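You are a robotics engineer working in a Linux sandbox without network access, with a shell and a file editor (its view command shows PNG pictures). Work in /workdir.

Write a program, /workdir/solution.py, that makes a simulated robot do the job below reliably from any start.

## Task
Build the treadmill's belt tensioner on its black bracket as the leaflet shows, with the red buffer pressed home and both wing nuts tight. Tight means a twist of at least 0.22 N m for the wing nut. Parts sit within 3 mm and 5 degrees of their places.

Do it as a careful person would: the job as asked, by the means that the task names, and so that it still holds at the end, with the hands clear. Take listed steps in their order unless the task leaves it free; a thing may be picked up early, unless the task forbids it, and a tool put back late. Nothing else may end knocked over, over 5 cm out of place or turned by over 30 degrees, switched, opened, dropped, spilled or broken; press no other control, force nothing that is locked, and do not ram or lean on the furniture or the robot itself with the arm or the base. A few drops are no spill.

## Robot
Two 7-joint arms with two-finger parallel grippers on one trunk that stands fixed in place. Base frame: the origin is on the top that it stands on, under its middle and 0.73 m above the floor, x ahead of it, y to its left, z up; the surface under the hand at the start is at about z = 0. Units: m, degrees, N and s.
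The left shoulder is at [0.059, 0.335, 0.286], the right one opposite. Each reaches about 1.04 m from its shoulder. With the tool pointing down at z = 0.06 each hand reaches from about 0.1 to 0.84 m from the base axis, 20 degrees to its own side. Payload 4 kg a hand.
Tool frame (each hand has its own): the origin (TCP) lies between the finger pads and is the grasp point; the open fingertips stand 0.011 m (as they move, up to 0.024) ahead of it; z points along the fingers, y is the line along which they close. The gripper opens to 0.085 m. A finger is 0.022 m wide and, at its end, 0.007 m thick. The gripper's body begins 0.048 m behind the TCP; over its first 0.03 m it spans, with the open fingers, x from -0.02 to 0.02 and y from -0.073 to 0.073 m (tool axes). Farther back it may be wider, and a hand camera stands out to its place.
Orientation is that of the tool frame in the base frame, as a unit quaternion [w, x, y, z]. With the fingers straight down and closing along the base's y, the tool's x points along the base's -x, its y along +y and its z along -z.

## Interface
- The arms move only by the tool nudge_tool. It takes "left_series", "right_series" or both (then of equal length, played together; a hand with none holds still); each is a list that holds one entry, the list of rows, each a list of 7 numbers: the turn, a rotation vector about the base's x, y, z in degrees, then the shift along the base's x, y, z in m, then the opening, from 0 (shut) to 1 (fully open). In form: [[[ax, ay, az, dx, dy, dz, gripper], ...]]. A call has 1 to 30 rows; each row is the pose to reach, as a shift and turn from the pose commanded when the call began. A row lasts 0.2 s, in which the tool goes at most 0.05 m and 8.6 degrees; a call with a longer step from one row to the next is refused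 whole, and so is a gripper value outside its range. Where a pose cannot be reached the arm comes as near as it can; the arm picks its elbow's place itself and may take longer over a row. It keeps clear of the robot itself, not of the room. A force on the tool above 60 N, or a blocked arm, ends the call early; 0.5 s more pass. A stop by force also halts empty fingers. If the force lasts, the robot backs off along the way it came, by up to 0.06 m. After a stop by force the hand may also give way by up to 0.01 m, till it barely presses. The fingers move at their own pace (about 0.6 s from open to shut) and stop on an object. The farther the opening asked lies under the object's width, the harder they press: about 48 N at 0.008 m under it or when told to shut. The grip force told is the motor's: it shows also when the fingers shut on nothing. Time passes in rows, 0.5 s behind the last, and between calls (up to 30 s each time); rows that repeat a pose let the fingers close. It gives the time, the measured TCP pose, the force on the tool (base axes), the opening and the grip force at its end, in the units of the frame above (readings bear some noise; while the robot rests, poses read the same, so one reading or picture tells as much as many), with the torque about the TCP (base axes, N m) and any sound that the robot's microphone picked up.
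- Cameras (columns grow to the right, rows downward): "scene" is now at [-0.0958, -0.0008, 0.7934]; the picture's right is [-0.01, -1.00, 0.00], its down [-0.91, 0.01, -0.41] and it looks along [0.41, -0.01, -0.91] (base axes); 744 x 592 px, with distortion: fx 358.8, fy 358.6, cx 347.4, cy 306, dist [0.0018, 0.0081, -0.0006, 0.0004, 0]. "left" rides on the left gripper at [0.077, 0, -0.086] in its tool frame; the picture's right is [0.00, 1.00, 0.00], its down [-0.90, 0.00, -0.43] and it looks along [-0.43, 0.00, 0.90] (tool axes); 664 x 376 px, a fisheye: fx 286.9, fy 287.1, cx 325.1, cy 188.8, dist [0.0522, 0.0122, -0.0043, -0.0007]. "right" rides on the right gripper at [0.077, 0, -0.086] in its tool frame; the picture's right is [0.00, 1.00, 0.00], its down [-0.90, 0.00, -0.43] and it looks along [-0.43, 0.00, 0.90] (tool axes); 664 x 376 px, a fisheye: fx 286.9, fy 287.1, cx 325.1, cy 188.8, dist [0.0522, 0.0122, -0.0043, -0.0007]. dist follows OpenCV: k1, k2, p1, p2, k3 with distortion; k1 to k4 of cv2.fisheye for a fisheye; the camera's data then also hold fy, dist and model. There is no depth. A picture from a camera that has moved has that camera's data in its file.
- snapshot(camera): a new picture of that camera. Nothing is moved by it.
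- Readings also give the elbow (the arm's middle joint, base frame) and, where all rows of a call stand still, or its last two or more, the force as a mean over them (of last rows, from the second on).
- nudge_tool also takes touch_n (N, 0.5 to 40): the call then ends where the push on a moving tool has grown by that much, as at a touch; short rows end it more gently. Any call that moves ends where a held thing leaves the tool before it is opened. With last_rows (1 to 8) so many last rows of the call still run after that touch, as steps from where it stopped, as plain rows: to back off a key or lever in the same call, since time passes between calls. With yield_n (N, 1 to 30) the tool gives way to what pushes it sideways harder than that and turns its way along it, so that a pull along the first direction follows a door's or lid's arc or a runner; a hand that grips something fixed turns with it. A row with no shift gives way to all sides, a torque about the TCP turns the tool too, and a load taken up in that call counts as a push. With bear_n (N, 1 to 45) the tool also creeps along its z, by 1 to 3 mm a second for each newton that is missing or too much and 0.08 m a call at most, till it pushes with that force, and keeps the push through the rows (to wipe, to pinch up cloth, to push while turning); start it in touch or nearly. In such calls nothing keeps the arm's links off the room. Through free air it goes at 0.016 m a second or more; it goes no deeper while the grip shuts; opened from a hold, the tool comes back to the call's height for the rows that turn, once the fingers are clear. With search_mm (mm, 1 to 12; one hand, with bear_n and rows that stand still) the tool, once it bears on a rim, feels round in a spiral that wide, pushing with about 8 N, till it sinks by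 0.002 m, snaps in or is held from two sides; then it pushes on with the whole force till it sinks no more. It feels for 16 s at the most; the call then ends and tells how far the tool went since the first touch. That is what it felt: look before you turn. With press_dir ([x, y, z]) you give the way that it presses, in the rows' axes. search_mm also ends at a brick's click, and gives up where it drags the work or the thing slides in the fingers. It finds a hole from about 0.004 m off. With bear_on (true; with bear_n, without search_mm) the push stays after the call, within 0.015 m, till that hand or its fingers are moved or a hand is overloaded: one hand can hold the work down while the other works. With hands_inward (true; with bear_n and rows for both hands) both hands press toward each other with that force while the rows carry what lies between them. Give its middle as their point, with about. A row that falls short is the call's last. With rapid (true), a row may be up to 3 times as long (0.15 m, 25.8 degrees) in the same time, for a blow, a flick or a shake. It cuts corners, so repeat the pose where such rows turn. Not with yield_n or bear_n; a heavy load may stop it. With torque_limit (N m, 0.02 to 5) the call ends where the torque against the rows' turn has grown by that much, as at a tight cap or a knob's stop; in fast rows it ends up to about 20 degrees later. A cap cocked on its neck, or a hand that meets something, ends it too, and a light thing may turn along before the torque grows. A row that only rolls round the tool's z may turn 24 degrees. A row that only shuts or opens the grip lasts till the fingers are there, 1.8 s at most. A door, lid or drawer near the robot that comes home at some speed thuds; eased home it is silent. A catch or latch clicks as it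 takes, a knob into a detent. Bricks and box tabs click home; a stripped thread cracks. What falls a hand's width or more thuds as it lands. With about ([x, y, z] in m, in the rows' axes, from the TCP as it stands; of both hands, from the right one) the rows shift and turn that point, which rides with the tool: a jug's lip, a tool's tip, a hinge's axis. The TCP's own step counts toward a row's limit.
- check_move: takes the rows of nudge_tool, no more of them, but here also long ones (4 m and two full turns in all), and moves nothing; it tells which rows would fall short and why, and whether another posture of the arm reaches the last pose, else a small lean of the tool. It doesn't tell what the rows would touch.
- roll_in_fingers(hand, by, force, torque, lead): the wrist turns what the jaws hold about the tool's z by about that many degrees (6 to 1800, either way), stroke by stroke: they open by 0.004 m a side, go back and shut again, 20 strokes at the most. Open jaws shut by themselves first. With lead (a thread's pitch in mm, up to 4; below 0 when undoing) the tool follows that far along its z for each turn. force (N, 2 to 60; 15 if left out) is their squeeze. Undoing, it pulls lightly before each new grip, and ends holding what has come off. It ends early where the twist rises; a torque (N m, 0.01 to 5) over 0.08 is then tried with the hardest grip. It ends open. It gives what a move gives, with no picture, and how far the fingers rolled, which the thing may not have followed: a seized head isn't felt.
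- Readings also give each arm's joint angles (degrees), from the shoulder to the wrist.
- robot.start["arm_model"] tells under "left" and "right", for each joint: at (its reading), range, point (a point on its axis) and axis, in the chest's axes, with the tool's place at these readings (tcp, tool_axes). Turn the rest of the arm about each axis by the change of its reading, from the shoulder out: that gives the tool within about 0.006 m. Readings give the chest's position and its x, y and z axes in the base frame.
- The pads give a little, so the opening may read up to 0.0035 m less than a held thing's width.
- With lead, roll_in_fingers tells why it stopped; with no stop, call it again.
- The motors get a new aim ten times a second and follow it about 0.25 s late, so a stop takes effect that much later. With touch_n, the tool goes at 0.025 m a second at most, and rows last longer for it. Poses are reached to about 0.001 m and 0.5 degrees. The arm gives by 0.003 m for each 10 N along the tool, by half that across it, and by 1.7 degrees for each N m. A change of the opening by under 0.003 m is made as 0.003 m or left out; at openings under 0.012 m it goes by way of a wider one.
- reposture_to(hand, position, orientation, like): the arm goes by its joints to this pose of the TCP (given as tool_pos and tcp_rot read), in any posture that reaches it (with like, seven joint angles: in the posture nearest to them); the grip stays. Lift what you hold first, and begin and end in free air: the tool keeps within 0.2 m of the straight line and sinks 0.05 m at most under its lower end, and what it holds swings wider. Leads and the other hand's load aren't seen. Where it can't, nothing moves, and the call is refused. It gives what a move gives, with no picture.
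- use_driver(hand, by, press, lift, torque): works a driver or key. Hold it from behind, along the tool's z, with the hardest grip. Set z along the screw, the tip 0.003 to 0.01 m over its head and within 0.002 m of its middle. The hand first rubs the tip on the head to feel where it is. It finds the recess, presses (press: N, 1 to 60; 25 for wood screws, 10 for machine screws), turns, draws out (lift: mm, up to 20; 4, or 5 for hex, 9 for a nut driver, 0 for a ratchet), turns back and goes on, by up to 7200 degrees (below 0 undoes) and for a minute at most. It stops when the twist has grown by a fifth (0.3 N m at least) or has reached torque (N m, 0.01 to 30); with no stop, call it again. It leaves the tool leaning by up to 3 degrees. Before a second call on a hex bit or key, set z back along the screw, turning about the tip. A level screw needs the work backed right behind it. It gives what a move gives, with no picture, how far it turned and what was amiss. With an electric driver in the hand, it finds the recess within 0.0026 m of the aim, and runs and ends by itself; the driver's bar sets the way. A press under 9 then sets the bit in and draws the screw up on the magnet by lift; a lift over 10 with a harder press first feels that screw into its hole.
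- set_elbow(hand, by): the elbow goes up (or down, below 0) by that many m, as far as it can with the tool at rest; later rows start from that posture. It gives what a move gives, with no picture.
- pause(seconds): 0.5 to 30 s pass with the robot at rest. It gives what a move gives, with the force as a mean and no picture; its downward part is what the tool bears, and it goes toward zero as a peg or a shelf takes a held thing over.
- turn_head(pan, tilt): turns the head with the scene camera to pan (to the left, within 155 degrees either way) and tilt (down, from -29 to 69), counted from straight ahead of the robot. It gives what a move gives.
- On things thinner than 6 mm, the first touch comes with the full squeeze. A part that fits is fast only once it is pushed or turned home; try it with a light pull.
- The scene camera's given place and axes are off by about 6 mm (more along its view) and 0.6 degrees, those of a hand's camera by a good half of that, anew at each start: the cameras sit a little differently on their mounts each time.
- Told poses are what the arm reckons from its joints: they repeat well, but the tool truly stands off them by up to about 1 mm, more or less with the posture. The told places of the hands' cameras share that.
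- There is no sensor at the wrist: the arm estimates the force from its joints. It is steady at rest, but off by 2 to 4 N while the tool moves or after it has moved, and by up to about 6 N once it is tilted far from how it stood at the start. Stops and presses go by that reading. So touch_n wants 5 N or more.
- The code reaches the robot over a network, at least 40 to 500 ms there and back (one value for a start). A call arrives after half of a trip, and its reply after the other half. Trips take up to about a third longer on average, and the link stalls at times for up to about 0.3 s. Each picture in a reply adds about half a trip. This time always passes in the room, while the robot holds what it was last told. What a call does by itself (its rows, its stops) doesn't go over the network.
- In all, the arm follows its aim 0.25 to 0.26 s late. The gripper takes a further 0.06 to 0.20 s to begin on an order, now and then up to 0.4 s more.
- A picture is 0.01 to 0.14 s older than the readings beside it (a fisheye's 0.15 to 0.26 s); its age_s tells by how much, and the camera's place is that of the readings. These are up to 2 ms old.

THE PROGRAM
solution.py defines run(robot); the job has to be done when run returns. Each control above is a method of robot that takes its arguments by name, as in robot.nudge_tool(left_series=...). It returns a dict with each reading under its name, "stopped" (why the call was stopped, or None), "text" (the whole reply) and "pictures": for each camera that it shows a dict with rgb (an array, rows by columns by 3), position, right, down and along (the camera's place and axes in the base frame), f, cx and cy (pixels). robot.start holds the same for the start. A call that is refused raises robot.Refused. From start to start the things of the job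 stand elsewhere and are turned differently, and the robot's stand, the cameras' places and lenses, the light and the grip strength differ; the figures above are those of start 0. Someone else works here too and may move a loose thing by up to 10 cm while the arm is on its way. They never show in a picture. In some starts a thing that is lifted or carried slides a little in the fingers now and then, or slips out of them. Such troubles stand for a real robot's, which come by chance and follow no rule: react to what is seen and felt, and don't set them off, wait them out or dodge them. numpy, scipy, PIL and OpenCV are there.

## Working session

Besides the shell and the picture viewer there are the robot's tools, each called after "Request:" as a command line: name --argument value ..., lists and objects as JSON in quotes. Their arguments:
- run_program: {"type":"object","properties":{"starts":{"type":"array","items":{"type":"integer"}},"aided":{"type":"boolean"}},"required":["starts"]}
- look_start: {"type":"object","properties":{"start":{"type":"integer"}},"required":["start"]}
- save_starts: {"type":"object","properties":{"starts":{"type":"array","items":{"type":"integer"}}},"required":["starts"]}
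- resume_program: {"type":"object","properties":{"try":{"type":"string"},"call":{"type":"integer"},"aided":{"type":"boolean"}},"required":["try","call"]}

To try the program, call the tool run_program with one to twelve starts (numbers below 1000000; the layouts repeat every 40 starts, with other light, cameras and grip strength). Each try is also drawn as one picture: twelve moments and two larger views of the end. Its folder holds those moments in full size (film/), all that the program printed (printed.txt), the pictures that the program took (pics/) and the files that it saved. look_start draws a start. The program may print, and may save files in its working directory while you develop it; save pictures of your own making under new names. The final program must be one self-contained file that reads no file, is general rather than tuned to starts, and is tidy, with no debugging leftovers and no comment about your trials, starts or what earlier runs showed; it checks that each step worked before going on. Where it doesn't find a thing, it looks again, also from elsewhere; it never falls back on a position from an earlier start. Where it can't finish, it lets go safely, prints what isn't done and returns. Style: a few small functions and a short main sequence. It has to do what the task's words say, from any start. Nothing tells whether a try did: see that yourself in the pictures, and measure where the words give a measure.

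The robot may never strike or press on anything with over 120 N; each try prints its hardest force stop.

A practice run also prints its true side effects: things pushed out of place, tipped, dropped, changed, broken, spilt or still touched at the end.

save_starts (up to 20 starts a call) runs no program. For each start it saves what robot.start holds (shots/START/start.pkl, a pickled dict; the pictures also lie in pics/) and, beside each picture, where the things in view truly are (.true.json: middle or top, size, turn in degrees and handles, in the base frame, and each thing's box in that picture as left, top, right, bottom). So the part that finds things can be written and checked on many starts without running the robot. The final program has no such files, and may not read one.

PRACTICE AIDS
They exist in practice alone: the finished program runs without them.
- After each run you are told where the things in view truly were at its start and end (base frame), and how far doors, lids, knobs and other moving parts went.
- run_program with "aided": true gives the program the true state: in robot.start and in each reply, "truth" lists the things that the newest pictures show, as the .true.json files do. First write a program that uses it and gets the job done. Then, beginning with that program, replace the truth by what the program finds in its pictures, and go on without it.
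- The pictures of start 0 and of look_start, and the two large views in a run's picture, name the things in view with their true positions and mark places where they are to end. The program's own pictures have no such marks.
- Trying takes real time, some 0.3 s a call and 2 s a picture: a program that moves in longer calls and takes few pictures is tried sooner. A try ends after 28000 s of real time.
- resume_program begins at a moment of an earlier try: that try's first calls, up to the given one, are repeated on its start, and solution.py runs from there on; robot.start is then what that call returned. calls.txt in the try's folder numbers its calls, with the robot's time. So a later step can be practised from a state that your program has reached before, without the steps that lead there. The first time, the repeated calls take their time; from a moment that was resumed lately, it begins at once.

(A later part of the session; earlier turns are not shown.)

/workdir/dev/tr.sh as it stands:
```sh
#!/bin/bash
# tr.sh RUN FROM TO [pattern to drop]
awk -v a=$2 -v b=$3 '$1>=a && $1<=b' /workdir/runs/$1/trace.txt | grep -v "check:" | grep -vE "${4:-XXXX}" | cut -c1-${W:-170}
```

Request:
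run_program --starts '[235,236,188,218,180,162,240,243,247,253,263,279]' --aided true

```text
start 235: the program ran to its end; ended at 1558 s after 749 calls; force stops 0; side effects: none; picture: runs/026_start235/film.png
truly, at the start (base frame, m): pivot bush middle [0.194, 0.222, 0.02], turned -177.0 degrees; swing arm middle [0.301, 0.357, 0.046], turned 176.0 degrees; thick washer middle [0.38, 0.2, 0.019], turned -90.0 degrees; axle spacer middle [0.22, -0.105, 0.023], turned -90.0 degrees; ball bearing middle [0.22, -0.17, 0.022], turned -90.0 degrees; idler pulley middle [0.119, -0.061, 0.014], turned -82.0 degrees; ball bearing middle [0.385, -0.17, 0.022], turned -90.0 degrees; thick washer middle [0.38, -0.095, 0.019], turned -90.0 degrees; belt guide middle [0.336, -0.187, 0.04], turned -170.0 degrees; stop buffer middle [0.158, 0.147, 0.012], turned 88.0 degrees; wing nut middle [0.462, 0.065, 0.017], turned 4.0 degrees; wing nut middle [0.353, -0.264, 0.017], turned 167.0 degrees; tensioner leaflet middle [0.6, 0.25, 0.133], turned -90.0 degrees; peg tin middle [0.61, -0.16, 0.02], turned -90.0 degrees; peg middle [0.59, -0.25, 0.008], turned -6.0 degrees; tensioner parts board middle [0.335, 0.05, 0.011], turned -90.0 degrees
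truly, at the end (base frame, m): swing arm middle [0.251, 0.055, 0.062], turned -91.0 degrees; thick washer middle [0.251, 0.103, 0.041], turned -114.0 degrees; idler pulley middle [0.25, 0.007, 0.063], turned -69.0 degrees; ball bearing middle [0.25, 0.007, 0.072], turned -159.0 degrees; thick washer middle [0.25, 0.007, 0.079], turned -99.0 degrees; belt guide middle [0.251, -0.035, 0.048], turned 90.0 degrees; stop buffer middle [0.251, 0.053, 0.029], turned 82.0 degrees; wing nut middle [0.252, 0.103, 0.053], turned -142.0 degrees; wing nut middle [0.25, 0.008, 0.092], turned 119.0 degrees; serviette middle [0.09, -0.723, 0.017], its own corners [[0.093, -0.654, 0.003], [0.021, -0.71, 0.001], [0.07, -0.859, 0.001], [0.17, -0.72, 0.001]], 34% lying open; teal t-shirt middle [0.532, -0.628, 0.022], its own corners (two of the hem, then the upper outer ends) [[0.574, -0.648, 0.001], [0.539, -0.614, 0.022], [0.616, -0.695, 0.003], [0.564, -0.554, 0.001]], the middle of its top edge [0.432, -0.706, 0.004], 24% lying open
192 nut: the left hand was stopped on its way
588 nut: the nut is no longer where it was

start 236: the program ran to its end; ended at 1223 s after 710 calls; force stops 0; side effects: none; picture: runs/026_start236/film.png
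truly, at the start (base frame, m): pivot bush middle [0.081, 0.12, 0.011], turned 22.0 degrees; swing arm middle [0.247, 0.285, 0.052], turned -77.0 degrees; thick washer middle [0.33, 0.2, 0.019], turned -90.0 degrees; axle spacer middle [0.116, -0.012, 0.006], turned -154.0 degrees; ball bearing middle [0.17, -0.17, 0.022], turned -90.0 degrees; idler pulley middle [0.25, -0.12, 0.023], turned -90.0 degrees; ball bearing middle [0.335, -0.17, 0.022], turned -90.0 degrees; thick washer middle [0.33, -0.095, 0.019], turned -90.0 degrees; belt guide middle [0.101, -0.209, 0.031], turned -20.0 degrees; stop buffer middle [0.161, 0.313, 0.021], turned -146.0 degrees; wing nut middle [0.417, 0.123, 0.017], turned 44.0 degrees; wing nut middle [0.434, -0.125, 0.017], turned 166.0 degrees; tensioner parts board middle [0.285, 0.05, 0.011], turned -90.0 degrees; tensioner leaflet middle [0.55, 0.25, 0.133], turned -90.0 degrees; tensioner bracket middle [0.2, 0.05, 0.035], turned -90.0 degrees; peg tin middle [0.56, -0.16, 0.02], turned -90.0 degrees
truly, at the end (base frame, m): swing arm middle [0.2, 0.057, 0.062], turned -92.0 degrees; thick washer middle [0.201, 0.105, 0.041], turned -85.0 degrees; idler pulley middle [0.199, 0.009, 0.063], turned -80.0 degrees; ball bearing middle [0.198, 0.009, 0.072], turned -98.0 degrees; thick washer middle [0.198, 0.009, 0.079], turned -97.0 degrees; belt guide middle [0.2, -0.034, 0.048], turned -91.0 degrees; stop buffer middle [0.201, 0.055, 0.029], turned -37.0 degrees; wing nut middle [0.201, 0.105, 0.053], turned -81.0 degrees; wing nut middle [0.198, 0.01, 0.092], turned 119.0 degrees; teal t-shirt middle [0.482, -0.628, 0.022], its own corners (two of the hem, then the upper outer ends) [[0.524, -0.648, 0.001], [0.489,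 -0.614, 0.022], [0.566, -0.695, 0.003], [0.514, -0.554, 0.001]], the middle of its top edge [0.382, -0.706, 0.004], 24% lying open; serviette middle [0.04, -0.723, 0.017], its own corners [[0.043, -0.654, 0.003], [-0.029, -0.71, 0.001], [0.02, -0.859, 0.001], [0.12, -0.72, 0.001]], 34% lying open

start 188: the program ran to its end; ended at 1563 s after 744 calls; force stops 0; side effects: none; picture: runs/026_start188/film.png
truly, at the start (base frame, m): pivot bush middle [0.207, 0.262, 0.02], turned 129.0 degrees; swing arm middle [0.297, 0.193, 0.053], turned -90.0 degrees; thick washer middle [0.38, 0.1, 0.019], turned -90.0 degrees; axle spacer middle [0.124, -0.034, 0.006], turned -105.0 degrees; ball bearing middle [0.22, -0.27, 0.022], turned -90.0 degrees; idler pulley middle [0.101, -0.131, 0.014], turned 38.0 degrees; ball bearing middle [0.385, -0.27, 0.022], turned -90.0 degrees; thick washer middle [0.38, -0.195, 0.019], turned -90.0 degrees; belt guide middle [0.132, -0.238, 0.009], turned 135.0 degrees; stop buffer middle [0.28, 0.088, 0.021], turned 10.0 degrees; wing nut middle [0.476, 0.086, 0.017], turned 84.0 degrees; wing nut middle [0.438, -0.1, 0.017], turned 100.0 degrees; tensioner leaflet middle [0.603, 0.124, 0.133], turned -90.0 degrees; peg tin middle [0.61, -0.26, 0.02], turned -90.0 degrees; peg middle [0.59, -0.35, 0.008], turned -6.0 degrees; peg middle [0.595, -0.405, 0.008], turned 5.0 degrees
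truly, at the end (base frame, m): swing arm middle [0.251, -0.045, 0.062], turned -92.0 degrees; thick washer middle [0.252, 0.003, 0.041], turned -130.0 degrees; idler pulley middle [0.249, -0.092, 0.063], turned 65.0 degrees; ball bearing middle [0.249, -0.092, 0.072], turned -55.0 degrees; thick washer middle [0.249, -0.092, 0.079], turned -70.0 degrees; belt guide middle [0.252, -0.135, 0.048], turned 89.0 degrees; stop buffer middle [0.251, -0.047, 0.029], turned -15.0 degrees; wing nut middle [0.249, -0.092, 0.092], turned -61.0 degrees; wing nut middle [0.252, 0.003, 0.053], turned -147.0 degrees; teal t-shirt middle [0.532, -0.728, 0.022], its own corners (two of the hem, then the upper outer ends) [[0.574, -0.748, 0.001], [0.539, -0.714, 0.022], [0.616, -0.795, 0.003], [0.564, -0.654, 0.001]], the middle of its top edge [0.432, -0.806, 0.004], 24% lying open; serviette middle [0.09, -0.823, 0.017], its own corners [[0.093, -0.754, 0.003], [0.021, -0.81, 0.001], [0.07, -0.959, 0.001], [0.17, -0.82, 0.001]], 34% lying open
74 buffer: the buffer is no longer where it was

start 218: the program ran to its end; ended at 1762 s after 1020 calls; force stops 0; side effects: none; picture: runs/026_start218/film.png
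truly, at the start (base frame, m): pivot bush middle [0.3, 0.182, 0.02], turned -154.0 degrees; swing arm middle [0.243, 0.32, 0.046], turned 29.0 degrees; thick washer middle [0.38, 0.2, 0.019], turned -90.0 degrees; axle spacer middle [0.259, -0.094, 0.015], turned 116.0 degrees; ball bearing middle [0.22, -0.17, 0.022], turned -90.0 degrees; idler pulley middle [0.12, 0.005, 0.014], turned -106.0 degrees; ball bearing middle [0.385, -0.17, 0.022], turned -90.0 degrees; thick washer middle [0.38, -0.095, 0.019], turned -90.0 degrees; belt guide middle [0.155, -0.214, 0.031], turned -2.0 degrees; stop buffer middle [0.128, 0.085, 0.012], turned 80.0 degrees; wing nut middle [0.368, 0.293, 0.017], turned -97.0 degrees; wing nut middle [0.43, -0.117, 0.017], turned 114.0 degrees; tensioner leaflet middle [0.6, 0.25, 0.133], turned -90.0 degrees; tensioner parts board middle [0.335, 0.05, 0.011], turned -90.0 degrees; peg middle [0.59, -0.25, 0.008], turned -6.0 degrees; tensioner bracket middle [0.25, 0.05, 0.035], turned -90.0 degrees
truly, at the end (base frame, m): swing arm middle [0.25, 0.056, 0.062], turned -93.0 degrees; thick washer middle [0.251, 0.104, 0.041], turned -63.0 degrees; idler pulley middle [0.248, 0.008, 0.063], turned -130.0 degrees; ball bearing middle [0.248, 0.008, 0.072], turned -103.0 degrees; thick washer middle [0.247, 0.008, 0.079], turned -103.0 degrees; belt guide middle [0.249, -0.034, 0.048], turned -91.0 degrees; stop buffer middle [0.251, 0.054, 0.029], turned 99.0 degrees; wing nut middle [0.252, 0.104, 0.053], turned 111.0 degrees; wing nut middle [0.247, 0.008, 0.092], turned -63.0 degrees; serviette middle [0.09, -0.723, 0.017], its own corners [[0.093, -0.654, 0.003], [0.021, -0.71, 0.001], [0.07, -0.859, 0.001], [0.17, -0.72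, 0.001]], 34% lying open; teal t-shirt middle [0.532, -0.628, 0.022], its own corners (two of the hem, then the upper outer ends) [[0.574, -0.648, 0.001], [0.539, -0.614, 0.022], [0.616, -0.695, 0.003], [0.564, -0.554, 0.001]], the middle of its top edge [0.432, -0.706, 0.004], 24% lying open
179 washer: the right hand was stopped on its way

start 180: the program ran to its end; ended at 1261 s after 697 calls; force stops 0; side effects: none; picture: runs/026_start180/film.png
truly, at the start (base frame, m): pivot bush middle [0.143, 0.083, 0.02], turned -14.0 degrees; swing arm middle [0.268, 0.188, 0.05], turned -166.0 degrees; thick washer middle [0.33, 0.1, 0.019], turned -90.0 degrees; axle spacer middle [0.131, -0.177, 0.015], turned -73.0 degrees; ball bearing middle [0.17, -0.27, 0.022], turned -90.0 degrees; idler pulley middle [0.051, -0.122, 0.014], turned -23.0 degrees; ball bearing middle [0.335, -0.27, 0.022], turned -90.0 degrees; thick washer middle [0.33, -0.195, 0.019], turned -90.0 degrees; belt guide middle [0.189, -0.362, 0.04], turned -72.0 degrees; stop buffer middle [0.008, 0.149, 0.012], turned -20.0 degrees; wing nut middle [0.43, -0.039, 0.017], turned -87.0 degrees; wing nut middle [0.373, -0.063, 0.017], turned -88.0 degrees; tensioner leaflet middle [0.55, 0.15, 0.133], turned -90.0 degrees; peg middle [0.54, -0.35, 0.008], turned -6.0 degrees; peg tin middle [0.56, -0.26, 0.02], turned -90.0 degrees; peg middle [0.545, -0.405, 0.008], turned 5.0 degrees
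truly, at the end (base frame, m): swing arm middle [0.2, -0.042, 0.062], turned -92.0 degrees; thick washer middle [0.201, 0.006, 0.041], turned -69.0 degrees; idler pulley middle [0.199, -0.089, 0.063], turned -6.0 degrees; ball bearing middle [0.199, -0.089, 0.072], turned -38.0 degrees; thick washer middle [0.198, -0.09, 0.079], turned -53.0 degrees; belt guide middle [0.198, -0.133, 0.048], turned -91.0 degrees; stop buffer middle [0.2, -0.045, 0.029], turned -54.0 degrees; wing nut middle [0.199, -0.089, 0.092], turned 103.0 degrees; wing nut middle [0.201, 0.005, 0.053], turned -131.0 degrees; teal t-shirt middle [0.482, -0.728, 0.022], its own corners (two of the hem, then the upper outer ends) [[0.524, -0.748, 0.001], [0.489, -0.714, 0.022], [0.566, -0.795, 0.003], [0.514, -0.654, 0.001]], the middle of its top edge [0.382, -0.806, 0.004], 24% lying open; serviette middle [0.04, -0.823, 0.017], its own corners [[0.043, -0.754, 0.003], [-0.029, -0.81, 0.001], [0.02, -0.959, 0.001], [0.12, -0.82, 0.001]], 34% lying open

start 162: the program ran to its end; ended at 1303 s after 755 calls; force stops 0; side effects: none; picture: runs/026_start162/film.png
truly, at the start (base frame, m): pivot bush middle [0.122, 0.01, 0.011], turned -103.0 degrees; swing arm middle [0.302, 0.349, 0.046], turned -144.0 degrees; thick washer middle [0.38, 0.2, 0.019], turned -90.0 degrees; axle spacer middle [0.243, -0.11, 0.015], turned -101.0 degrees; ball bearing middle [0.22, -0.17, 0.022], turned -90.0 degrees; idler pulley middle [0.099, -0.138, 0.014], turned 43.0 degrees; ball bearing middle [0.385, -0.17, 0.022], turned -90.0 degrees; thick washer middle [0.38, -0.095, 0.019], turned -90.0 degrees; belt guide middle [0.133, -0.242, 0.009], turned 35.0 degrees; stop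 buffer middle [0.171, 0.284, 0.016], turned -107.0 degrees; wing nut middle [0.37, 0.095, 0.019], turned -90.0 degrees; wing nut middle [0.419, -0.023, 0.017], turned 178.0 degrees; tensioner leaflet middle [0.6, 0.25, 0.133], turned -90.0 degrees; tensioner parts board middle [0.335, 0.05, 0.011], turned -90.0 degrees; tensioner bracket middle [0.25, 0.05, 0.035], turned -90.0 degrees; peg tin middle [0.61, -0.16, 0.02], turned -90.0 degrees
truly, at the end (base frame, m): swing arm middle [0.25, 0.057, 0.062], turned -93.0 degrees; thick washer middle [0.251, 0.105, 0.041], turned -114.0 degrees; axle spacer middle [0.248, 0.01, 0.043], turned -57.0 degrees; idler pulley middle [0.247, 0.009, 0.063], turned 61.0 degrees; ball bearing middle [0.248, 0.009, 0.072], turned -88.0 degrees; thick washer middle [0.248, 0.01, 0.079], turned -86.0 degrees; belt guide middle [0.248, -0.033, 0.048], turned -91.0 degrees; stop buffer middle [0.25, 0.055, 0.029], turned 35.0 degrees; wing nut middle [0.248, 0.01, 0.092], turned -63.0 degrees; wing nut middle [0.251, 0.105, 0.053], turned -121.0 degrees; serviette middle [0.09, -0.723, 0.017], its own corners [[0.093, -0.654, 0.003], [0.021, -0.71, 0.001], [0.07, -0.859, 0.001], [0.17, -0.72, 0.001]], 34% lying open; teal t-shirt middle [0.532, -0.628, 0.022], its own corners (two of the hem, then the upper outer ends) [[0.574, -0.648, 0.001], [0.539, -0.614, 0.022], [0.616, -0.695, 0.003], [0.564, -0.554, 0.001]], the middle of its top edge [0.432, -0.706, 0.004], 24% lying open
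542 nut: no nut is to be seen
586 nut: the fingers did not get hold of the nut

start 240: the program ran to its end; ended at 1091 s after 641 calls; force stops 0; side effects: none; picture: runs/026_start240/film.png
truly, at the start (base frame, m): pivot bush middle [0.118, -0.052, 0.011], turned 95.0 degrees; swing arm middle [0.28, 0.28, 0.049], turned 178.0 degrees; thick washer middle [0.38, 0.2, 0.019], turned -90.0 degrees; axle spacer middle [0.126, 0.046, 0.006], turned -29.0 degrees; ball bearing middle [0.22, -0.17, 0.022], turned -90.0 degrees; idler pulley middle [0.3, -0.12, 0.023], turned -90.0 degrees; ball bearing middle [0.385, -0.17, 0.022], turned -90.0 degrees; thick washer middle [0.38, -0.095, 0.019], turned -90.0 degrees; belt guide middle [0.341, -0.321, 0.031], turned 66.0 degrees; stop buffer middle [0.096, 0.175, 0.012], turned 145.0 degrees; wing nut middle [0.458, 0.134, 0.017], turned -39.0 degrees; wing nut middle [0.447, -0.165, 0.017], turned 4.0 degrees; tensioner leaflet middle [0.6, 0.25, 0.133], turned -90.0 degrees; tensioner parts board middle [0.335, 0.05, 0.011], turned -90.0 degrees; peg middle [0.59, -0.25, 0.008], turned -6.0 degrees; peg tin middle [0.61, -0.16, 0.02], turned -90.0 degrees
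truly, at the end (base frame, m): swing arm middle [0.251, 0.056, 0.062], turned -93.0 degrees; thick washer middle [0.252, 0.104, 0.041], turned -98.0 degrees; idler pulley middle [0.249, 0.009, 0.063], turned -87.0 degrees; ball bearing middle [0.249, 0.008, 0.073], turned -103.0 degrees; thick washer middle [0.249, 0.008, 0.079], turned -96.0 degrees; belt guide middle [0.251, -0.034, 0.048], turned 90.0 degrees; stop buffer middle [0.251, 0.054, 0.029], turned 151.0 degrees; wing nut middle [0.251, 0.104, 0.053], turned -73.0 degrees; wing nut middle [0.249, 0.009, 0.092], turned -62.0 degrees; serviette middle [0.09, -0.723, 0.017], its own corners [[0.093, -0.654, 0.003], [0.021, -0.71, 0.001], [0.07, -0.859, 0.001], [0.17, -0.72, 0.001]], 34% lying open; teal t-shirt middle [0.532, -0.628, 0.022], its own corners (two of the hem, then the upper outer ends) [[0.574, -0.648, 0.001], [0.539, -0.614, 0.022], [0.616, -0.695, 0.003], [0.564, -0.554, 0.001]], the middle of its top edge [0.432, -0.706, 0.004], 24% lying open

start 243: the program ran to its end; ended at 1209 s after 675 calls; force stops 0; side effects: none; picture: runs/026_start243/film.png
truly, at the start (base frame, m): pivot bush middle [0.151, 0.088, 0.011], turned -5.0 degrees; swing arm middle [0.259, 0.184, 0.051], turned 165.0 degrees; thick washer middle [0.38, 0.05, 0.019], turned -90.0 degrees; axle spacer middle [0.145, -0.155, 0.006], turned 11.0 degrees; ball bearing middle [0.22, -0.32, 0.022], turned -90.0 degrees; idler pulley middle [0.11, -0.05, 0.014], turned 141.0 degrees; ball bearing middle [0.385, -0.32, 0.022], turned -90.0 degrees; thick washer middle [0.38, -0.245, 0.019], turned -90.0 degrees; belt guide middle [0.228, -0.418, 0.04], turned 48.0 degrees; stop buffer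 middle [0.167, -0.219, 0.012], turned -11.0 degrees; wing nut middle [0.362, -0.002, 0.017], turned -80.0 degrees; wing nut middle [0.379, -0.407, 0.017], turned 98.0 degrees; tensioner leaflet middle [0.6, 0.1, 0.133], turned -90.0 degrees; teal t-shirt middle [0.532, -0.778, 0.022], its own corners (two of the hem, then the upper outer ends) [[0.574, -0.798, 0.001], [0.539, -0.764, 0.022], [0.616, -0.845, 0.003], [0.564, -0.704, 0.001]], the middle of its top edge [0.432, -0.856, 0.004], 24% lying open; peg middle [0.595, -0.455, 0.008], turned 5.0 degrees; tensioner parts board middle [0.335, -0.1, 0.011], turned -90.0 degrees
truly, at the end (base frame, m): swing arm middle [0.251, -0.094, 0.062], turned -92.0 degrees; thick washer middle [0.252, -0.047, 0.041], turned -76.0 degrees; idler pulley middle [0.249, -0.141, 0.063], turned 144.0 degrees; ball bearing middle [0.249, -0.141, 0.072], turned -45.0 degrees; thick washer middle [0.249, -0.141, 0.079], turned -60.0 degrees; belt guide middle [0.251, -0.184, 0.048], turned 90.0 degrees; stop buffer middle [0.251, -0.096, 0.029], turned 8.0 degrees; wing nut middle [0.252, -0.046, 0.053], turned -86.0 degrees; wing nut middle [0.249, -0.141, 0.092], turned -137.0 degrees; teal t-shirt middle [0.532, -0.778, 0.022], its own corners (two of the hem, then the upper outer ends) [[0.574, -0.798, 0.001], [0.539, -0.764, 0.022], [0.616, -0.845, 0.003], [0.564, -0.704, 0.001]], the middle of its top edge [0.432, -0.856, 0.004], 24% lying open; serviette middle [0.09, -0.873, 0.017], its own corners [[0.093, -0.804, 0.003], [0.021, -0.86, 0.001], [0.07, -1.009, 0.001], [0.17, -0.87, 0.001]], 34% lying open

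start 247: the program ran to its end; ended at 1302 s after 719 calls; force stops 0; side effects: none; picture: runs/026_start247/film.png
truly, at the start (base frame, m): pivot bush middle [0.245, 0.133, 0.02], turned -49.0 degrees; swing arm middle [0.238, 0.249, 0.046], turned 16.0 degrees; thick washer middle [0.38, 0.1, 0.019], turned -90.0 degrees; axle spacer middle [0.134, -0.089, 0.006], turned -110.0 degrees; ball bearing middle [0.22, -0.27, 0.022], turned -90.0 degrees; idler pulley middle [0.311, -0.232, 0.023], turned 10.0 degrees; ball bearing middle [0.385, -0.27, 0.022], turned -90.0 degrees; thick washer middle [0.38, -0.195, 0.019], turned -90.0 degrees; belt guide middle [0.216, -0.405, 0.014], turned -81.0 degrees; stop buffer middle [0.181, 0.182, 0.021], turned -132.0 degrees; wing nut middle [0.449, 0.042, 0.017], turned -20.0 degrees; wing nut middle [0.391, -0.069, 0.017], turned -22.0 degrees; tensioner leaflet middle [0.6, 0.15, 0.133], turned -90.0 degrees; peg tin middle [0.61, -0.26, 0.02], turned -90.0 degrees; peg middle [0.59, -0.35, 0.008], turned -6.0 degrees; tensioner parts board middle [0.335, -0.05, 0.011], turned -90.0 degrees
truly, at the end (base frame, m): swing arm middle [0.251, -0.043, 0.062], turned -91.0 degrees; thick washer middle [0.251, 0.004, 0.041], turned -88.0 degrees; idler pulley middle [0.25, -0.09, 0.063], turned 10.0 degrees; ball bearing middle [0.25, -0.09, 0.072], turned -56.0 degrees; thick washer middle [0.25, -0.09, 0.079], turned -69.0 degrees; belt guide middle [0.251, -0.133, 0.048], turned -90.0 degrees; stop buffer middle [0.251, -0.045, 0.029], turned -144.0 degrees; wing nut middle [0.25, -0.09, 0.092], turned 36.0 degrees; wing nut middle [0.251, 0.005, 0.053], turned 33.0 degrees; teal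 t-shirt middle [0.532, -0.728, 0.022], its own corners (two of the hem, then the upper outer ends) [[0.574, -0.748, 0.001], [0.539, -0.714, 0.022], [0.616, -0.795, 0.003], [0.564, -0.654, 0.001]], the middle of its top edge [0.432, -0.806, 0.004], 24% lying open; serviette middle [0.09, -0.823, 0.017], its own corners [[0.093, -0.754, 0.003], [0.021, -0.81, 0.001], [0.07, -0.959, 0.001], [0.17, -0.82, 0.001]], 34% lying open
44 bush: the fingers did not get hold of the bush

start 253: the program ran to its end; ended at 1673 s after 863 calls; force stops 0; side effects: none; picture: runs/026_start253/film.png
truly, at the start (base frame, m): pivot bush middle [0.152, 0.288, 0.011], turned 114.0 degrees; swing arm middle [0.3, 0.212, 0.054], turned -90.0 degrees; thick washer middle [0.38, 0.15, 0.019], turned -90.0 degrees; axle spacer middle [0.128, 0.018, 0.006], turned 167.0 degrees; ball bearing middle [0.22, -0.22, 0.022], turned -90.0 degrees; idler pulley middle [0.095, -0.109, 0.014], turned -70.0 degrees; ball bearing middle [0.385, -0.22, 0.022], turned -90.0 degrees; thick washer middle [0.38, -0.145, 0.019], turned -90.0 degrees; belt guide middle [0.187, -0.286, 0.04], turned -30.0 degrees; stop buffer middle [0.222, 0.274, 0.021], turned -42.0 degrees; wing nut middle [0.436, 0.1, 0.017], turned 94.0 degrees; wing nut middle [0.39, -0.314, 0.017], turned -138.0 degrees; tensioner parts board middle [0.335, 0.0, 0.011], turned -90.0 degrees; tensioner bracket middle [0.25, 0.0, 0.035], turned -90.0 degrees; tensioner leaflet middle [0.6, 0.2, 0.133], turned -90.0 degrees; peg tin middle [0.61, -0.21, 0.02], turned -90.0 degrees
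truly, at the end (base frame, m): pivot bush middle [0.251, 0.054, 0.028], turned -161.0 degrees; swing arm middle [0.25, 0.006, 0.062], turned -93.0 degrees; thick washer middle [0.251, 0.054, 0.041], turned -89.0 degrees; idler pulley middle [0.248, -0.041, 0.063], turned -53.0 degrees; ball bearing middle [0.248, -0.042, 0.073], turned -94.0 degrees; thick washer middle [0.248, -0.042, 0.079], turned -87.0 degrees; belt guide middle [0.249, -0.083, 0.048], turned -91.0 degrees; stop buffer middle [0.251, 0.004, 0.029], turned -58.0 degrees; wing nut middle [0.252, 0.054, 0.053], turned -87.0 degrees; wing nut middle [0.248, -0.041, 0.092], turned -99.0 degrees; teal t-shirt middle [0.532, -0.678, 0.022], its own corners (two of the hem, then the upper outer ends) [[0.574, -0.698, 0.001], [0.539, -0.664, 0.022], [0.616, -0.745, 0.003], [0.564, -0.604, 0.001]], the middle of its top edge [0.432, -0.756, 0.004], 24% lying open; serviette middle [0.09, -0.773, 0.017], its own corners [[0.093, -0.704, 0.003], [0.021, -0.76, 0.001], [0.07, -0.909, 0.001], [0.17, -0.77, 0.001]], 34% lying open
314 spacer: the spacer is no longer where it was
695 guide: the left hand was stopped on its way
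775 guide: the left hand was stopped on its way

start 263: the program ran to its end; ended at 1902 s after 1071 calls; force stops 0; side effects: none; picture: runs/026_start263/film.png
truly, at the start (base frame, m): pivot bush middle [0.235, 0.49, 0.02], turned 92.0 degrees; swing arm middle [0.125, 0.474, 0.042], turned 26.0 degrees; thick washer middle [0.38, 0.4, 0.019], turned -90.0 degrees; axle spacer middle [0.17, 0.266, 0.01], turned -2.0 degrees; ball bearing middle [0.22, 0.03, 0.022], turned -90.0 degrees; idler pulley middle [0.1, 0.197, 0.014], turned -105.0 degrees; ball bearing middle [0.385, 0.03, 0.022], turned -90.0 degrees; thick washer middle [0.38, 0.105, 0.019], turned -90.0 degrees; belt guide middle [0.103, 0.035, 0.031], turned 9.0 degrees; stop buffer middle [0.291, 0.466, 0.021], turned 23.0 degrees; wing nut middle [0.344, 0.473, 0.017], turned 133.0 degrees; wing nut middle [0.459, 0.207, 0.017], turned -109.0 degrees; tensioner leaflet middle [0.6, 0.45, 0.133], turned -90.0 degrees; tensioner parts board middle [0.335, 0.25, 0.011], turned -90.0 degrees; peg tin middle [0.61, 0.04, 0.02], turned -90.0 degrees; tensioner bracket middle [0.25, 0.25, 0.035], turned -90.0 degrees
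truly, at the end (base frame, m): swing arm middle [0.25, 0.259, 0.062], turned -91.0 degrees; thick washer middle [0.251, 0.306, 0.041], turned -124.0 degrees; idler pulley middle [0.249, 0.212, 0.063], turned -77.0 degrees; ball bearing middle [0.249, 0.212, 0.072], turned -68.0 degrees; thick washer middle [0.249, 0.212, 0.079], turned -67.0 degrees; belt guide middle [0.25, 0.169, 0.048], turned -90.0 degrees; stop buffer middle [0.251, 0.257, 0.029], turned -41.0 degrees; wing nut middle [0.251, 0.307, 0.053], turned -131.0 degrees; wing nut middle [0.249, 0.212, 0.092], turned -31.0 degrees; serviette middle [0.09, -0.523, 0.017], its own corners [[0.093, -0.454, 0.003], [0.021, -0.51, 0.001], [0.07, -0.659, 0.001], [0.17, -0.52, 0.001]], 34% lying open
253 nut: the left hand was stopped on its way
647 nut: the right hand was stopped on its way
826 guide: the left hand was stopped on its way
861 guide: the guide is no longer where it was
896 guide: the guide is no longer where it was
929 guide: the guide could not be taken as it lay

start 279: the program ran to its end; ended at 1415 s after 702 calls; force stops 0; side effects: none; picture: runs/026_start279/film.png
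truly, at the start (base frame, m): swing arm middle [0.21, 0.185, 0.044], turned -91.0 degrees; thick washer middle [0.38, 0.0, 0.019], turned -90.0 degrees; axle spacer middle [0.161, -0.204, 0.006], turned -104.0 degrees; ball bearing middle [0.22, -0.37, 0.022], turned -90.0 degrees; idler pulley middle [0.3, -0.32, 0.023], turned -90.0 degrees; ball bearing middle [0.385, -0.37, 0.022], turned -90.0 degrees; thick washer middle [0.38, -0.295, 0.019], turned -90.0 degrees; belt guide middle [0.097, -0.456, 0.031], turned 151.0 degrees; stop buffer middle [0.167, -0.014, 0.012], turned -11.0 degrees; wing nut middle [0.35, -0.123, 0.017], turned -41.0 degrees; wing nut middle [0.446, -0.283, 0.017], turned -156.0 degrees; tensioner leaflet middle [0.6, 0.05, 0.133], turned -90.0 degrees; peg middle [0.59, -0.45, 0.008], turned -6.0 degrees; peg middle [0.595, -0.505, 0.008], turned 5.0 degrees; tensioner parts board middle [0.335, -0.15, 0.011], turned -90.0 degrees; peg tin middle [0.61, -0.36, 0.02], turned -90.0 degrees
truly, at the end (base frame, m): swing arm middle [0.251, -0.142, 0.062], turned -92.0 degrees; thick washer middle [0.252, -0.095, 0.041], turned -88.0 degrees; idler pulley middle [0.25, -0.19, 0.063], turned -92.0 degrees; ball bearing middle [0.25, -0.19, 0.072], turned -56.0 degrees; thick washer middle [0.249, -0.19, 0.079], turned -63.0 degrees; belt guide middle [0.251, -0.233, 0.048], turned -90.0 degrees; stop buffer middle [0.251, -0.145, 0.029], turned -8.0 degrees; wing nut middle [0.252, -0.095, 0.053], turned 22.0 degrees; wing nut middle [0.249, -0.19, 0.092], turned -151.0 degrees; teal t-shirt middle [0.532, -0.828, 0.022], its own corners (two of the hem, then the upper outer ends) [[0.574, -0.848, 0.001], [0.539, -0.814, 0.022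], [0.616, -0.895, 0.003], [0.564, -0.754, 0.001]], the middle of its top edge [0.432, -0.906, 0.004], 24% lying open
41 bush: the bush is no longer where it was
664 REFUSED reposture_to it found no way there; nothing moved
664 guide: the left arm cannot do as asked: it found no way there; nothing moved
```

```bash
cd /workdir
cd dev; cat e40.py; for r in 235 218 253 263 279; do echo == $r; grep -E "STOP|check:|stopped on|REFUSED" ../runs/026_start$r/trace.txt | cut -c1-260 | head -14; done
```

```text
from tools import *
run,lo,hi=sys.argv[1].split(':'); C=calls(run)
for n in range(int(lo),int(hi)+1):
    name,args,r=C[n]
    if name!='nudge_tool': print(n,name); continue
    k=next(k for k in args if k.endswith('series')); h=k[:-7]; rows=np.array(args[k][0])
    print(n,h,len(rows),np.r_[rows[-1,:3],1000*rows[-1,3:6],rows[-1,6]*85.3].round(1),{a:b for a,b in args.items() if a!=k},'->',(1000*np.array(r[h+'_tool_pos'])).round(1),r[h+'_contact_force'],r[h+'_wrist_torque'],r[h+'_finger_gap'],r[h+'_joint angles'],r.get('heard') or '',(r['stopped'] or '')[:60])
    if len(sys.argv)>2: print('    ',[(t['name'].split()[-1],np.round(1000*np.array(t['centre'])).astype(int).tolist(),t['yaw'],t.get('tilt')) for t in r.get('truth') or [] if t['name'].split()[-1] in sys.argv[2].split(',')])
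== 235
77 164s !    STOP 77 nudge_tool stopped in row 3 (right hand): the held thing left the tool; the commanded pose is now the measured one
192 367s !    STOP 192 nudge_tool stopped in row 14 (left hand): the held thing left the tool; the commanded pose is now the measured one
192 367s ! nut: the left hand was stopped on its way
345 761s !    STOP 345 nudge_tool stopped in row 17 (right hand): the torque grew by the amount asked; the commanded pose is now the measured one
348 767s !    STOP 348 nudge_tool stopped in row 3 (right hand): the torque grew by the amount asked; the commanded pose is now the measured one
484 1003s !    STOP 484 nudge_tool stopped in row 8 (left hand): the held thing left the tool; the commanded pose is now the measured one
579 1165s !    STOP 579 nudge_tool stopped in row 4 (right hand): the held thing left the tool; the commanded pose is now the measured one
701 1474s !    STOP 701 nudge_tool stopped in row 15 (left hand): the torque grew by the amount asked; the commanded pose is now the measured one
704 1479s !    STOP 704 nudge_tool stopped in row 3 (left hand): the torque grew by the amount asked; the commanded pose is now the measured one
== 218
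75 144s !    STOP 75 nudge_tool stopped in row 3 (left hand): the held thing left the tool; the commanded pose is now the measured one
179 315s !    STOP 179 nudge_tool stopped in row 4 (right hand): the held thing left the tool; the commanded pose is now the measured one
179 315s ! washer: the right hand was stopped on its way
347 693s !    STOP 347 nudge_tool stopped in row 17 (left hand): the torque grew by the amount asked; the commanded pose is now the measured one
350 697s !    STOP 350 nudge_tool stopped in row 2 (left hand): the torque grew by the amount asked; the commanded pose is now the measured one
432 817s !    STOP 432 nudge_tool stopped in row 7 (left hand): the held thing left the tool; the commanded pose is now the measured one
786 1310s !    STOP 786 nudge_tool stopped in row 8 (left hand): the held thing left the tool; the commanded pose is now the measured one
969 1681s !    STOP 969 nudge_tool stopped in row 15 (left hand): the torque grew by the amount asked; the commanded pose is now the measured one
972 1686s !    STOP 972 nudge_tool stopped in row 2 (left hand): the torque grew by the amount asked; the commanded pose is now the measured one
== 253
297 611s !    STOP 297 nudge_tool stopped in row 17 (left hand): the torque grew by the amount asked; the commanded pose is now the measured one
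300 616s !    STOP 300 nudge_tool stopped in row 3 (left hand): the torque grew by the amount asked; the commanded pose is now the measured one
671 1327s !    STOP 671 nudge_tool stopped in row 12 (right hand): the torque grew by the amount asked; the commanded pose is now the measured one
674 1332s !    STOP 674 nudge_tool stopped in row 2 (right hand): the torque grew by the amount asked; the commanded pose is now the measured one
695 1376s !    STOP 695 nudge_tool stopped in row 9 (left hand): the held thing left the tool; the commanded pose is now the measured one
695 1376s ! guide: the left hand was stopped on its way
775 1519s !    STOP 775 nudge_tool stopped in row 6 (left hand): the held thing left the tool; the commanded pose is now the measured one
775 1519s ! guide: the left hand was stopped on its way
== 263
253 448s !    STOP 253 nudge_tool stopped in row 11 (left hand): the held thing left the tool; the commanded pose is now the measured one
253 448s ! nut: the left hand was stopped on its way
408 809s !    STOP 408 nudge_tool stopped in row 12 (right hand): the torque grew by the amount asked; the commanded pose is now the measured one
411 814s !    STOP 411 nudge_tool stopped in row 7 (right hand): the torque grew by the amount asked; the commanded pose is now the measured one
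414 818s !    STOP 414 nudge_tool stopped in row 2 (right hand): the torque grew by the amount asked; the commanded pose is now the measured one
424 831s !    check: right hand would fall short: row 14 (row 14: the arm would meet the other arm; short by 0.046 m and 0.0 degrees; another posture of the arm reaches th
425 831s !    check: right hand would fall short: row 11, 12, 14 (row 11: the arm would meet the other arm; short by 0.006 m and 0.0 degrees; another posture of the arm re
426 831s !    check: right hand would fall short: row 11, 12, 13, 14 (row 11: the arm would meet the other arm; short by 0.009 m and 1.0 degrees; another posture of the ar
427 831s !    check: right hand would fall short: row 12, 13, 14, 15 (row 12: the arm would meet the other arm; short by 0.194 m and 0.0 degrees; another posture of the ar
428 831s !    check: right hand would fall short: row 5, 8 (row 5: the arm would meet the other arm; short by 0.002 m and 3.0 degrees; another posture of the arm reaches t
647 1147s !    STOP 647 nudge_tool stopped in row 21 (right hand): the held thing left the tool; the commanded pose is now the measured one
647 1147s ! nut: the right hand was stopped on its way
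798 1478s !    STOP 798 nudge_tool stopped in row 15 (left hand): the torque grew by the amount asked; the commanded pose is now the measured one
801 1482s !    STOP 801 nudge_tool stopped in row 2 (left hand): the torque grew by the amount asked; the commanded pose is now the measured one
== 279
327 696s !    STOP 327 nudge_tool stopped in row 18 (right hand): the torque grew by the amount asked; the commanded pose is now the measured one
330 701s !    STOP 330 nudge_tool stopped in row 3 (right hand): the torque grew by the amount asked; the commanded pose is now the measured one
374 785s !    check: left hand would fall short: row 2, 3, 4 (row 2: joint 7 at its end (1 is at the shoulder); short by 0.006 m and 3.0 degrees; another posture of the ar
375 785s !    check: left hand would fall short: row 2, 3, 4 (row 2: joint 7 at its end (1 is at the shoulder); short by 0.012 m and 7.0 degrees; another posture of the ar
376 785s !    check: left hand would fall short: row 2, 3, 4 (row 2: joint 6, 7 at its end (1 is at the shoulder); short by 0.026 m and 15.0 degrees; another posture of th
377 785s !    check: left hand would fall short: row 9, 10, 11 (row 9: joint 7 at its end (1 is at the shoulder); short by 0.034 m and 3.0 degrees; another posture of the 
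378 785s !    check: left hand would fall short: row 9, 10, 11 (row 9: joint 6, 7 at its end (1 is at the shoulder); short by 0.067 m and 5.0 degrees; another posture of t
631 1272s !    STOP 631 nudge_tool stopped in row 16 (right hand): the torque grew by the amount asked; the commanded pose is now the measured one
634 1276s !    STOP 634 nudge_tool stopped in row 2 (right hand): the torque grew by the amount asked; the commanded pose is now the measured one
664 1339s ! REFUSED reposture_to it found no way there; nothing moved
```

```bash
cd /workdir/dev; export W=170; ./tr.sh 026_start235 73 135 | head -14; echo; ./tr.sh 026_start235 480 520 | head -8; echo; ./tr.sh 026_start218 428 470 | head -8;  echo; ./tr.sh 026_start263 815 1071 'peck|press|base' | head -50
```

```text
73 158s plan right 5.47 16 lean 0.00 then 0.01 <250.7,55.0,16.6 -0.0,-0.0,30.0>
74 158s before grip 0.1,0.3,-0.0 0.71
76 162s down 0.3,0.1,-0.3 1.1,0.2,0.4
77 164s !    STOP 77 nudge_tool stopped in row 3 (right hand): the held thing left the tool; the commanded pose is now the measured one
77 164s grip 12.50 1.2,-0.2,0.3 True 0.3,-0.1,-0.2
90 178s held buffer <-0.3,-0.1,-0.0 -0.0,0.1,0.0> 0.58 <-0.6,-0.3,-0.7 0.2,-0.3,0.1> 0.59 <-1.3,-0.5,-2.4 1.5,-1.7,-0.3> 0.59
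90 178s base <-0.4,0.3,-0.5 -0.0,-0.0,-0.4> 0.67
92 186s peck 0.0,0.0 -0.3,0.1,2.0 1.8,-0.9,0.1 14.90 18.50
93 188s push 0.3,0.4,-0.4 -0.4,-5.1,17.1 14.90
98 198s press 2.70 1.29 0.3,-1.1,2.7 0.00 snap
101 202s FITTED buffer
101 202s fetch arm
108 215s inspect left arm <349.1,355.1,9.0 -0.0,-0.0,176.4> <348.9,354.4,9.0 -0.0,-0.0,176.1> 0.84
110 222s plan left 26.55 36 lean 0.00 then 0.01 <251.1,105.4,24.1 0.0,-0.0,-90.5>

480 996s press 24.60 1.59 -1.2,3.8,24.6 32.70 
481 997s press 37.00 1.49 -2.5,6.5,37.0 32.70 
482 999s press 46.40 1.39 -3.0,8.2,46.4 32.30 
484 1003s !    STOP 484 nudge_tool stopped in row 8 (left hand): the held thing left the tool; the commanded pose is now the measured one
486 1005s FITTED pulley
486 1005s fetch bearing
491 1011s inspect left bearing <385.8,-170.5,17.0 -0.0,-0.0,-54.7> <386.5,-170.9,17.0 0.0,-0.0,120.7> 0.96
493 1018s plan left 24.33 30 lean 0.00 then 0.01 <251.5,8.5,71.3 -0.0,-0.0,59.7>

428 809s press 19.90 4.96 -2.0,3.1,19.9 13.90 
429 811s press 21.30 1.16 -1.6,3.9,21.3 14.30 
430 812s press 32.70 1.06 -2.8,6.2,32.7 14.30 
431 815s press 46.30 -0.34 -4.2,9.4,46.3 25.20 
432 817s !    STOP 432 nudge_tool stopped in row 7 (left hand): the held thing left the tool; the commanded pose is now the measured one
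434 819s FITTED bearing
434 819s fetch pulley
439 826s inspect left pulley <120.9,5.2,0.0 -0.0,-0.0,-155.6> <119.5,4.3,0.0 -0.0,-0.0,-68.5> 0.67

816 1507s down -0.1,-0.1,-1.0 0.9,0.5,1.1
817 1508s grip 72.00 0.6,-0.2,0.5 True -0.2,-0.0,-0.7
826 1518s !    STOP 826 nudge_tool stopped in row 3 (left hand): the held thing left the tool; the commanded pose is now the measured one
826 1518s ! guide: the left hand was stopped on its way
856 1568s survey <250.3,305.0,17.0 0.0,-0.0,-90.0> guide [261. 366.  30.]
856 1568s fetch guide
861 1577s inspect left guide <277.1,392.2,26.8 44.2,-76.2,46.1> <223.6,376.3,15.6 18.4,90.9,-30.9> 0.37
861 1577s ! guide: the guide is no longer where it was
889 1614s survey <250.3,305.0,17.0 0.0,-0.0,-90.0> guide [263. 367.  31.]
889 1614s fetch guide
896 1630s inspect right guide <277.9,393.1,22.9 39.2,-67.4,49.8> <274.9,391.8,18.0 81.8,47.1,-97.0> 0.58
896 1630s ! guide: the guide is no longer where it was
922 1662s survey <250.3,305.0,17.0 0.0,-0.0,-90.0> guide [262. 366.  32.]
922 1662s fetch guide
929 1678s inspect right guide <277.2,392.1,26.7 42.8,-72.5,48.0> <288.7,344.8,18.0 -110.3,29.7,110.3> 0.52
929 1678s ! guide: the guide could not be taken as it lay
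929 1678s fetch guide
934 1686s inspect right guide <288.7,344.8,23.0 -110.3,29.7,110.3> <264.7,400.6,14.9 90.5,52.6,-90.5> 0.40
934 1686s ! guide: the guide is no longer where it was
960 1720s survey <250.3,305.0,17.0 0.0,-0.0,-90.0> guide [261. 366.  29.]
960 1720s fetch guide
967 1736s inspect right guide <275.7,391.1,17.4 35.3,-61.3,52.1> <275.5,391.4,18.3 82.0,46.8,-95.9> 0.54
969 1741s plan right 90.79 72 lean 20.68 then 60.00 <380.3,254.9,9.0 -0.0,0.0,120.9>
970 1741s before grip 0.8,0.9,0.0 0.41
972 1745s down 0.2,-0.3,-1.0 1.4,-0.1,3.8
973 1746s grip 72.00 0.1,-2.8,4.4 True -0.3,-0.1,-0.1
977 1755s held guide <0.5,-0.1,-0.1 -0.1,-0.1,0.1> 0.44 <1.7,-0.5,-0.4 -0.1,-0.4,0.1> 0.59 <16.9,0.6,-0.4 -0.0,-12.7,0.0> 0.48
979 1758s laid 0.3,-0.1,2.3 0.1,-1.9,4.3
981 1761s fetch guide
986 1769s inspect right guide <380.5,254.8,11.3 0.1,0.0,120.8> <385.2,245.0,13.3 -0.4,8.5,118.5> 0.33
986 1769s ! guide: the guide is no longer where it was
1012 1803s survey <250.3,305.0,17.0 0.0,-0.0,-90.0> guide [398. 225.  18.]
1012 1803s fetch guide
1019 1816s inspect left guide <414.2,198.7,18.0 -46.3,-81.1,-46.3> <414.1,199.0,18.0 -91.2,51.9,91.2> 0.87
1021 1824s plan left 103.15 72 lean 30.00 then 60.00 <380.3,254.9,9.0 0.0,0.0,-89.3>
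1022 1824s before grip -0.9,0.2,-0.0 0.53
1024 1827s down 0.4,-0.2,-0.4 -0.3,-0.2,2.0
1025 1828s grip 72.00 -0.7,0.8,2.3 True 0.2,0.7,0.0
1030 1840s held guide <0.9,0.0,-1.1 0.1,-0.4,0.1> 0.86 <1.1,0.0,-1.4 0.1,-0.4,0.1> 0.91 <1.2,0.0,-1.5 0.1,-0.4,0.1> 0.91
1032 1843s laid -0.3,-0.1,0.3 -0.4,-2.8,-0.7
1034 1846s fetch guide
1039 1853s inspect left guide <380.1,254.8,9.3 0.1,-0.2,-89.0> <380.3,256.0,9.0 0.0,0.0,-89.1> 0.85
1041 1859s plan left 15.78 72 lean 0.00 then 0.02 <250.3,168.4,16.1 0.0,-0.0,-89.8>
1042 1859s before grip -0.5,-1.2,-0.0 0.60
1044 1863s down 0.1,-0.0,-0.9 0.0,-0.9,0.6
1045 1865s grip 72.00 -0.8,-0.5,1.2 True 0.1,-0.0,-0.5
1058 1876s held guide <-1.8,-0.5,-0.1 -0.8,-0.1,-0.2> 0.92 <-1.8,-0.6,-0.1 -0.6,-0.1,-0.4> 0.92 <-1.8,-0.6,-0.2 -0.8,-0.2,-0.2> 0.92
1069 1897s FITTED guide
1071 1902s end real 3300.54 cpu 265.31
```

```bash
cd /workdir/dev; export W=200; ./tr.sh 026_start279 640 680 | head -14; ./py e40.py 026_start279:658:668 | cut -c1-250; echo;  ./tr.sh 026_start247 30 60 | head -12; echo; ./tr.sh 026_start162 535 610 | head -20
```

```text
643 1292s inspect right guide <98.1,-456.5,0.0 0.0,-0.0,150.7> <97.1,-456.5,-0.0 0.0,-0.0,150.8> 0.92
647 1308s plan right 48.61 18 lean 30.00 then 30.00 <380.7,-144.6,9.0 0.0,0.0,-29.2>
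648 1308s before grip -0.1,-0.0,-0.0 0.87
650 1312s down 0.2,0.3,-0.7 0.1,2.4,0.1
651 1314s grip 18.00 0.2,2.5,0.0 True 0.3,0.2,-0.5
656 1325s held guide <-0.1,0.1,-0.3 0.2,0.1,0.0> 0.88 <-0.1,-0.3,-0.5 0.2,0.1,-0.0> 0.89 <-0.1,-0.3,-0.5 0.2,0.1,-0.0> 0.89
658 1329s laid 0.2,0.1,0.4 -0.4,-0.4,-0.8
660 1332s fetch guide
664 1339s ! REFUSED reposture_to it found no way there; nothing moved
664 1339s ! guide: the left arm cannot do as asked: it found no way there; nothing moved
664 1339s fetch guide
671 1363s inspect left guide <381.1,-144.5,9.3 0.1,-0.3,-29.2> <381.2,-145.2,9.0 -0.0,0.0,150.6> 0.86
673 1368s plan left 5.89 72 lean 0.00 then 0.01 <250.5,-232.5,16.3 -0.0,-0.0,89.8>
674 1368s before grip -0.1,-0.1,-0.0 0.63
658 right 4 [-0.  -0.   0.   0.   0.  -4.5  9. ] {'touch_n': 6} -> [ 393.1 -122.5   71.9] [-0.4, -0.4, -0.8] [-0.04, -0.1, 0.04] 0.018 [53.6, 49.7, 23.3, 88.3, -4.4, 71.9, 29.5]  
659 right 2 [-0. -0.  0.  0.  0.  0. 32.] {} -> [ 393.1 -122.3   71.4] [-0.6, -0.7, 0.1] [0.05, -0.06, 0.0] 0.0319 [53.4, 49.9, 23.2, 88.0, -4.4, 72.2, 29.6]  
660 right 6 [-0. -0.  0.  0.  0. 78. 32.] {} -> [ 393.5 -122.7  150.7] [0.2, -0.7, 0.2] [0.05, 0.0, -0.19] 0.0319 [53.6, 42.6, 23.8, 84.9, -1.7, 81.9, 29.6]  
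661 check_move
662 right 22 [  16.1  -27.2  -59.4  -92.9 -577.4  200.    32. ] {} -> [ 299.6 -699.8  349.8] [-0.1, 1.4, -0.3] [-0.14, 0.04, -0.11] 0.0319 [-19.5, 23.7, 58.8, 78.7, -20.1, 88.8, 76.6]  
663 left 1 [ 0.  0.  0.  0.  0.  0. 48.] {} -> [299.9 700.  350.1] [1.2, -1.9, -0.2] [0.19, -0.15, 0.11] 0.0484 [-11.9, 32.5, 80.8, 78.7, 147.7, -94.9, -91.7]  
664 reposture_to
665 left 1 [ 0.  0.  0.  0.  0.  0. 48.] {} -> [299.9 700.  350.1] [1.1, -1.9, -0.2] [0.18, -0.15, 0.1] 0.0484 [-11.9, 32.5, 80.8, 78.7, 147.7, -94.9, -91.7]  
666 reposture_to
667 check_move
668 left 22 [   0.     0.   -60.   116.  -766.5 -209.7   85.3] {} -> [415.9 -66.1 140. ] [0.4, -0.5, -0.7] [-0.04, -0.02, 0.11] 0.0851 [25.7, 45.7, -40.9, 81.5, 31.1, 64.3, -11.7]  

30 46s survey <249.7,5.2,17.0 0.0,-0.0,-90.0> arm [238. 249.  46.] guide [ 216. -405.   14.] pulley [ 310. -232.   23.] buffer [180. 183.  17.] bearing [ 220. -270.   22.] bearing [ 384. -270.   21.] 
30 46s fetch bush
35 82s inspect left bush <243.9,133.8,5.6 0.0,-0.0,130.0> <245.8,133.2,9.0 0.0,-0.0,99.4> 0.74
37 87s plan left 15.11 18 lean 0.00 then 0.01 <249.7,5.2,17.0 -0.0,-0.0,105.0>
38 87s before grip -0.2,-0.7,-0.0 0.60
40 90s down -0.5,-0.0,-0.3 2.0,-1.8,0.8
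41 92s grip 18.00 1.8,-1.9,0.8 True -0.4,-0.1,-0.1
42 93s !    STOP 42 nudge_tool stopped in row 3 (left hand): the held thing left the tool; the commanded pose is now the measured one
44 96s ! bush: the fingers did not get hold of the bush
44 96s fetch bush
49 101s inspect left bush <245.7,132.5,9.0 0.0,-0.0,116.5> <245.1,132.9,9.0 0.0,-0.0,151.6> 0.72
51 107s plan left 15.17 18 lean 0.00 then 0.01 <249.7,5.2,17.0 -0.0,-0.0,150.0>

539 881s press 2.90 -0.00 1.1,-0.6,2.9 13.30 
542 883s FITTED washer
542 883s fetch nut
542 883s ! nut: no nut is to be seen
570 920s survey <251.0,105.1,17.0 0.0,-0.0,-89.9> guide [ 134. -241.    9.] nut [371.  95.  19.]
570 920s fetch nut
577 944s inspect left nut <370.7,95.2,9.0 -0.0,-0.0,90.0> <370.3,95.0,9.0 0.0,-0.0,-90.3> 0.75
579 949s plan left 25.15 16 lean 0.00 then 0.01 <250.3,8.5,88.5 0.0,-0.0,-60.5>
580 949s before grip -0.0,-0.2,-0.0 0.69
582 952s down -0.2,0.0,-0.6 0.2,0.1,2.1
583 954s grip 16.00 0.1,0.3,2.2 True -0.4,0.1,-0.7
584 955s !    STOP 584 nudge_tool stopped in row 3 (left hand): the held thing left the tool; the commanded pose is now the measured one
586 958s ! nut: the fingers did not get hold of the nut
586 958s fetch nut
591 963s inspect left nut <370.3,94.8,9.0 0.0,-0.0,-90.3> <370.2,94.6,9.0 0.0,-0.0,-81.0> 0.74
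593 969s plan left 24.55 16 lean 0.00 then 0.01 <250.3,8.5,88.5 0.0,-0.0,-60.5>
594 969s before grip -0.2,-0.4,-0.0 0.68
596 972s down -0.5,0.5,-1.0 2.4,-0.1,1.2
597 973s grip 16.00 2.3,0.0,0.9 True -0.6,0.5,-1.0
610 983s held nut <0.5,0.0,-0.1 -0.1,0.1,0.1> 0.76 <1.2,-0.1,0.9 -0.5,0.1,0.1> 0.78 <-1.2,0.1,-2.3 0.1,0.3,0.1> 0.75
```

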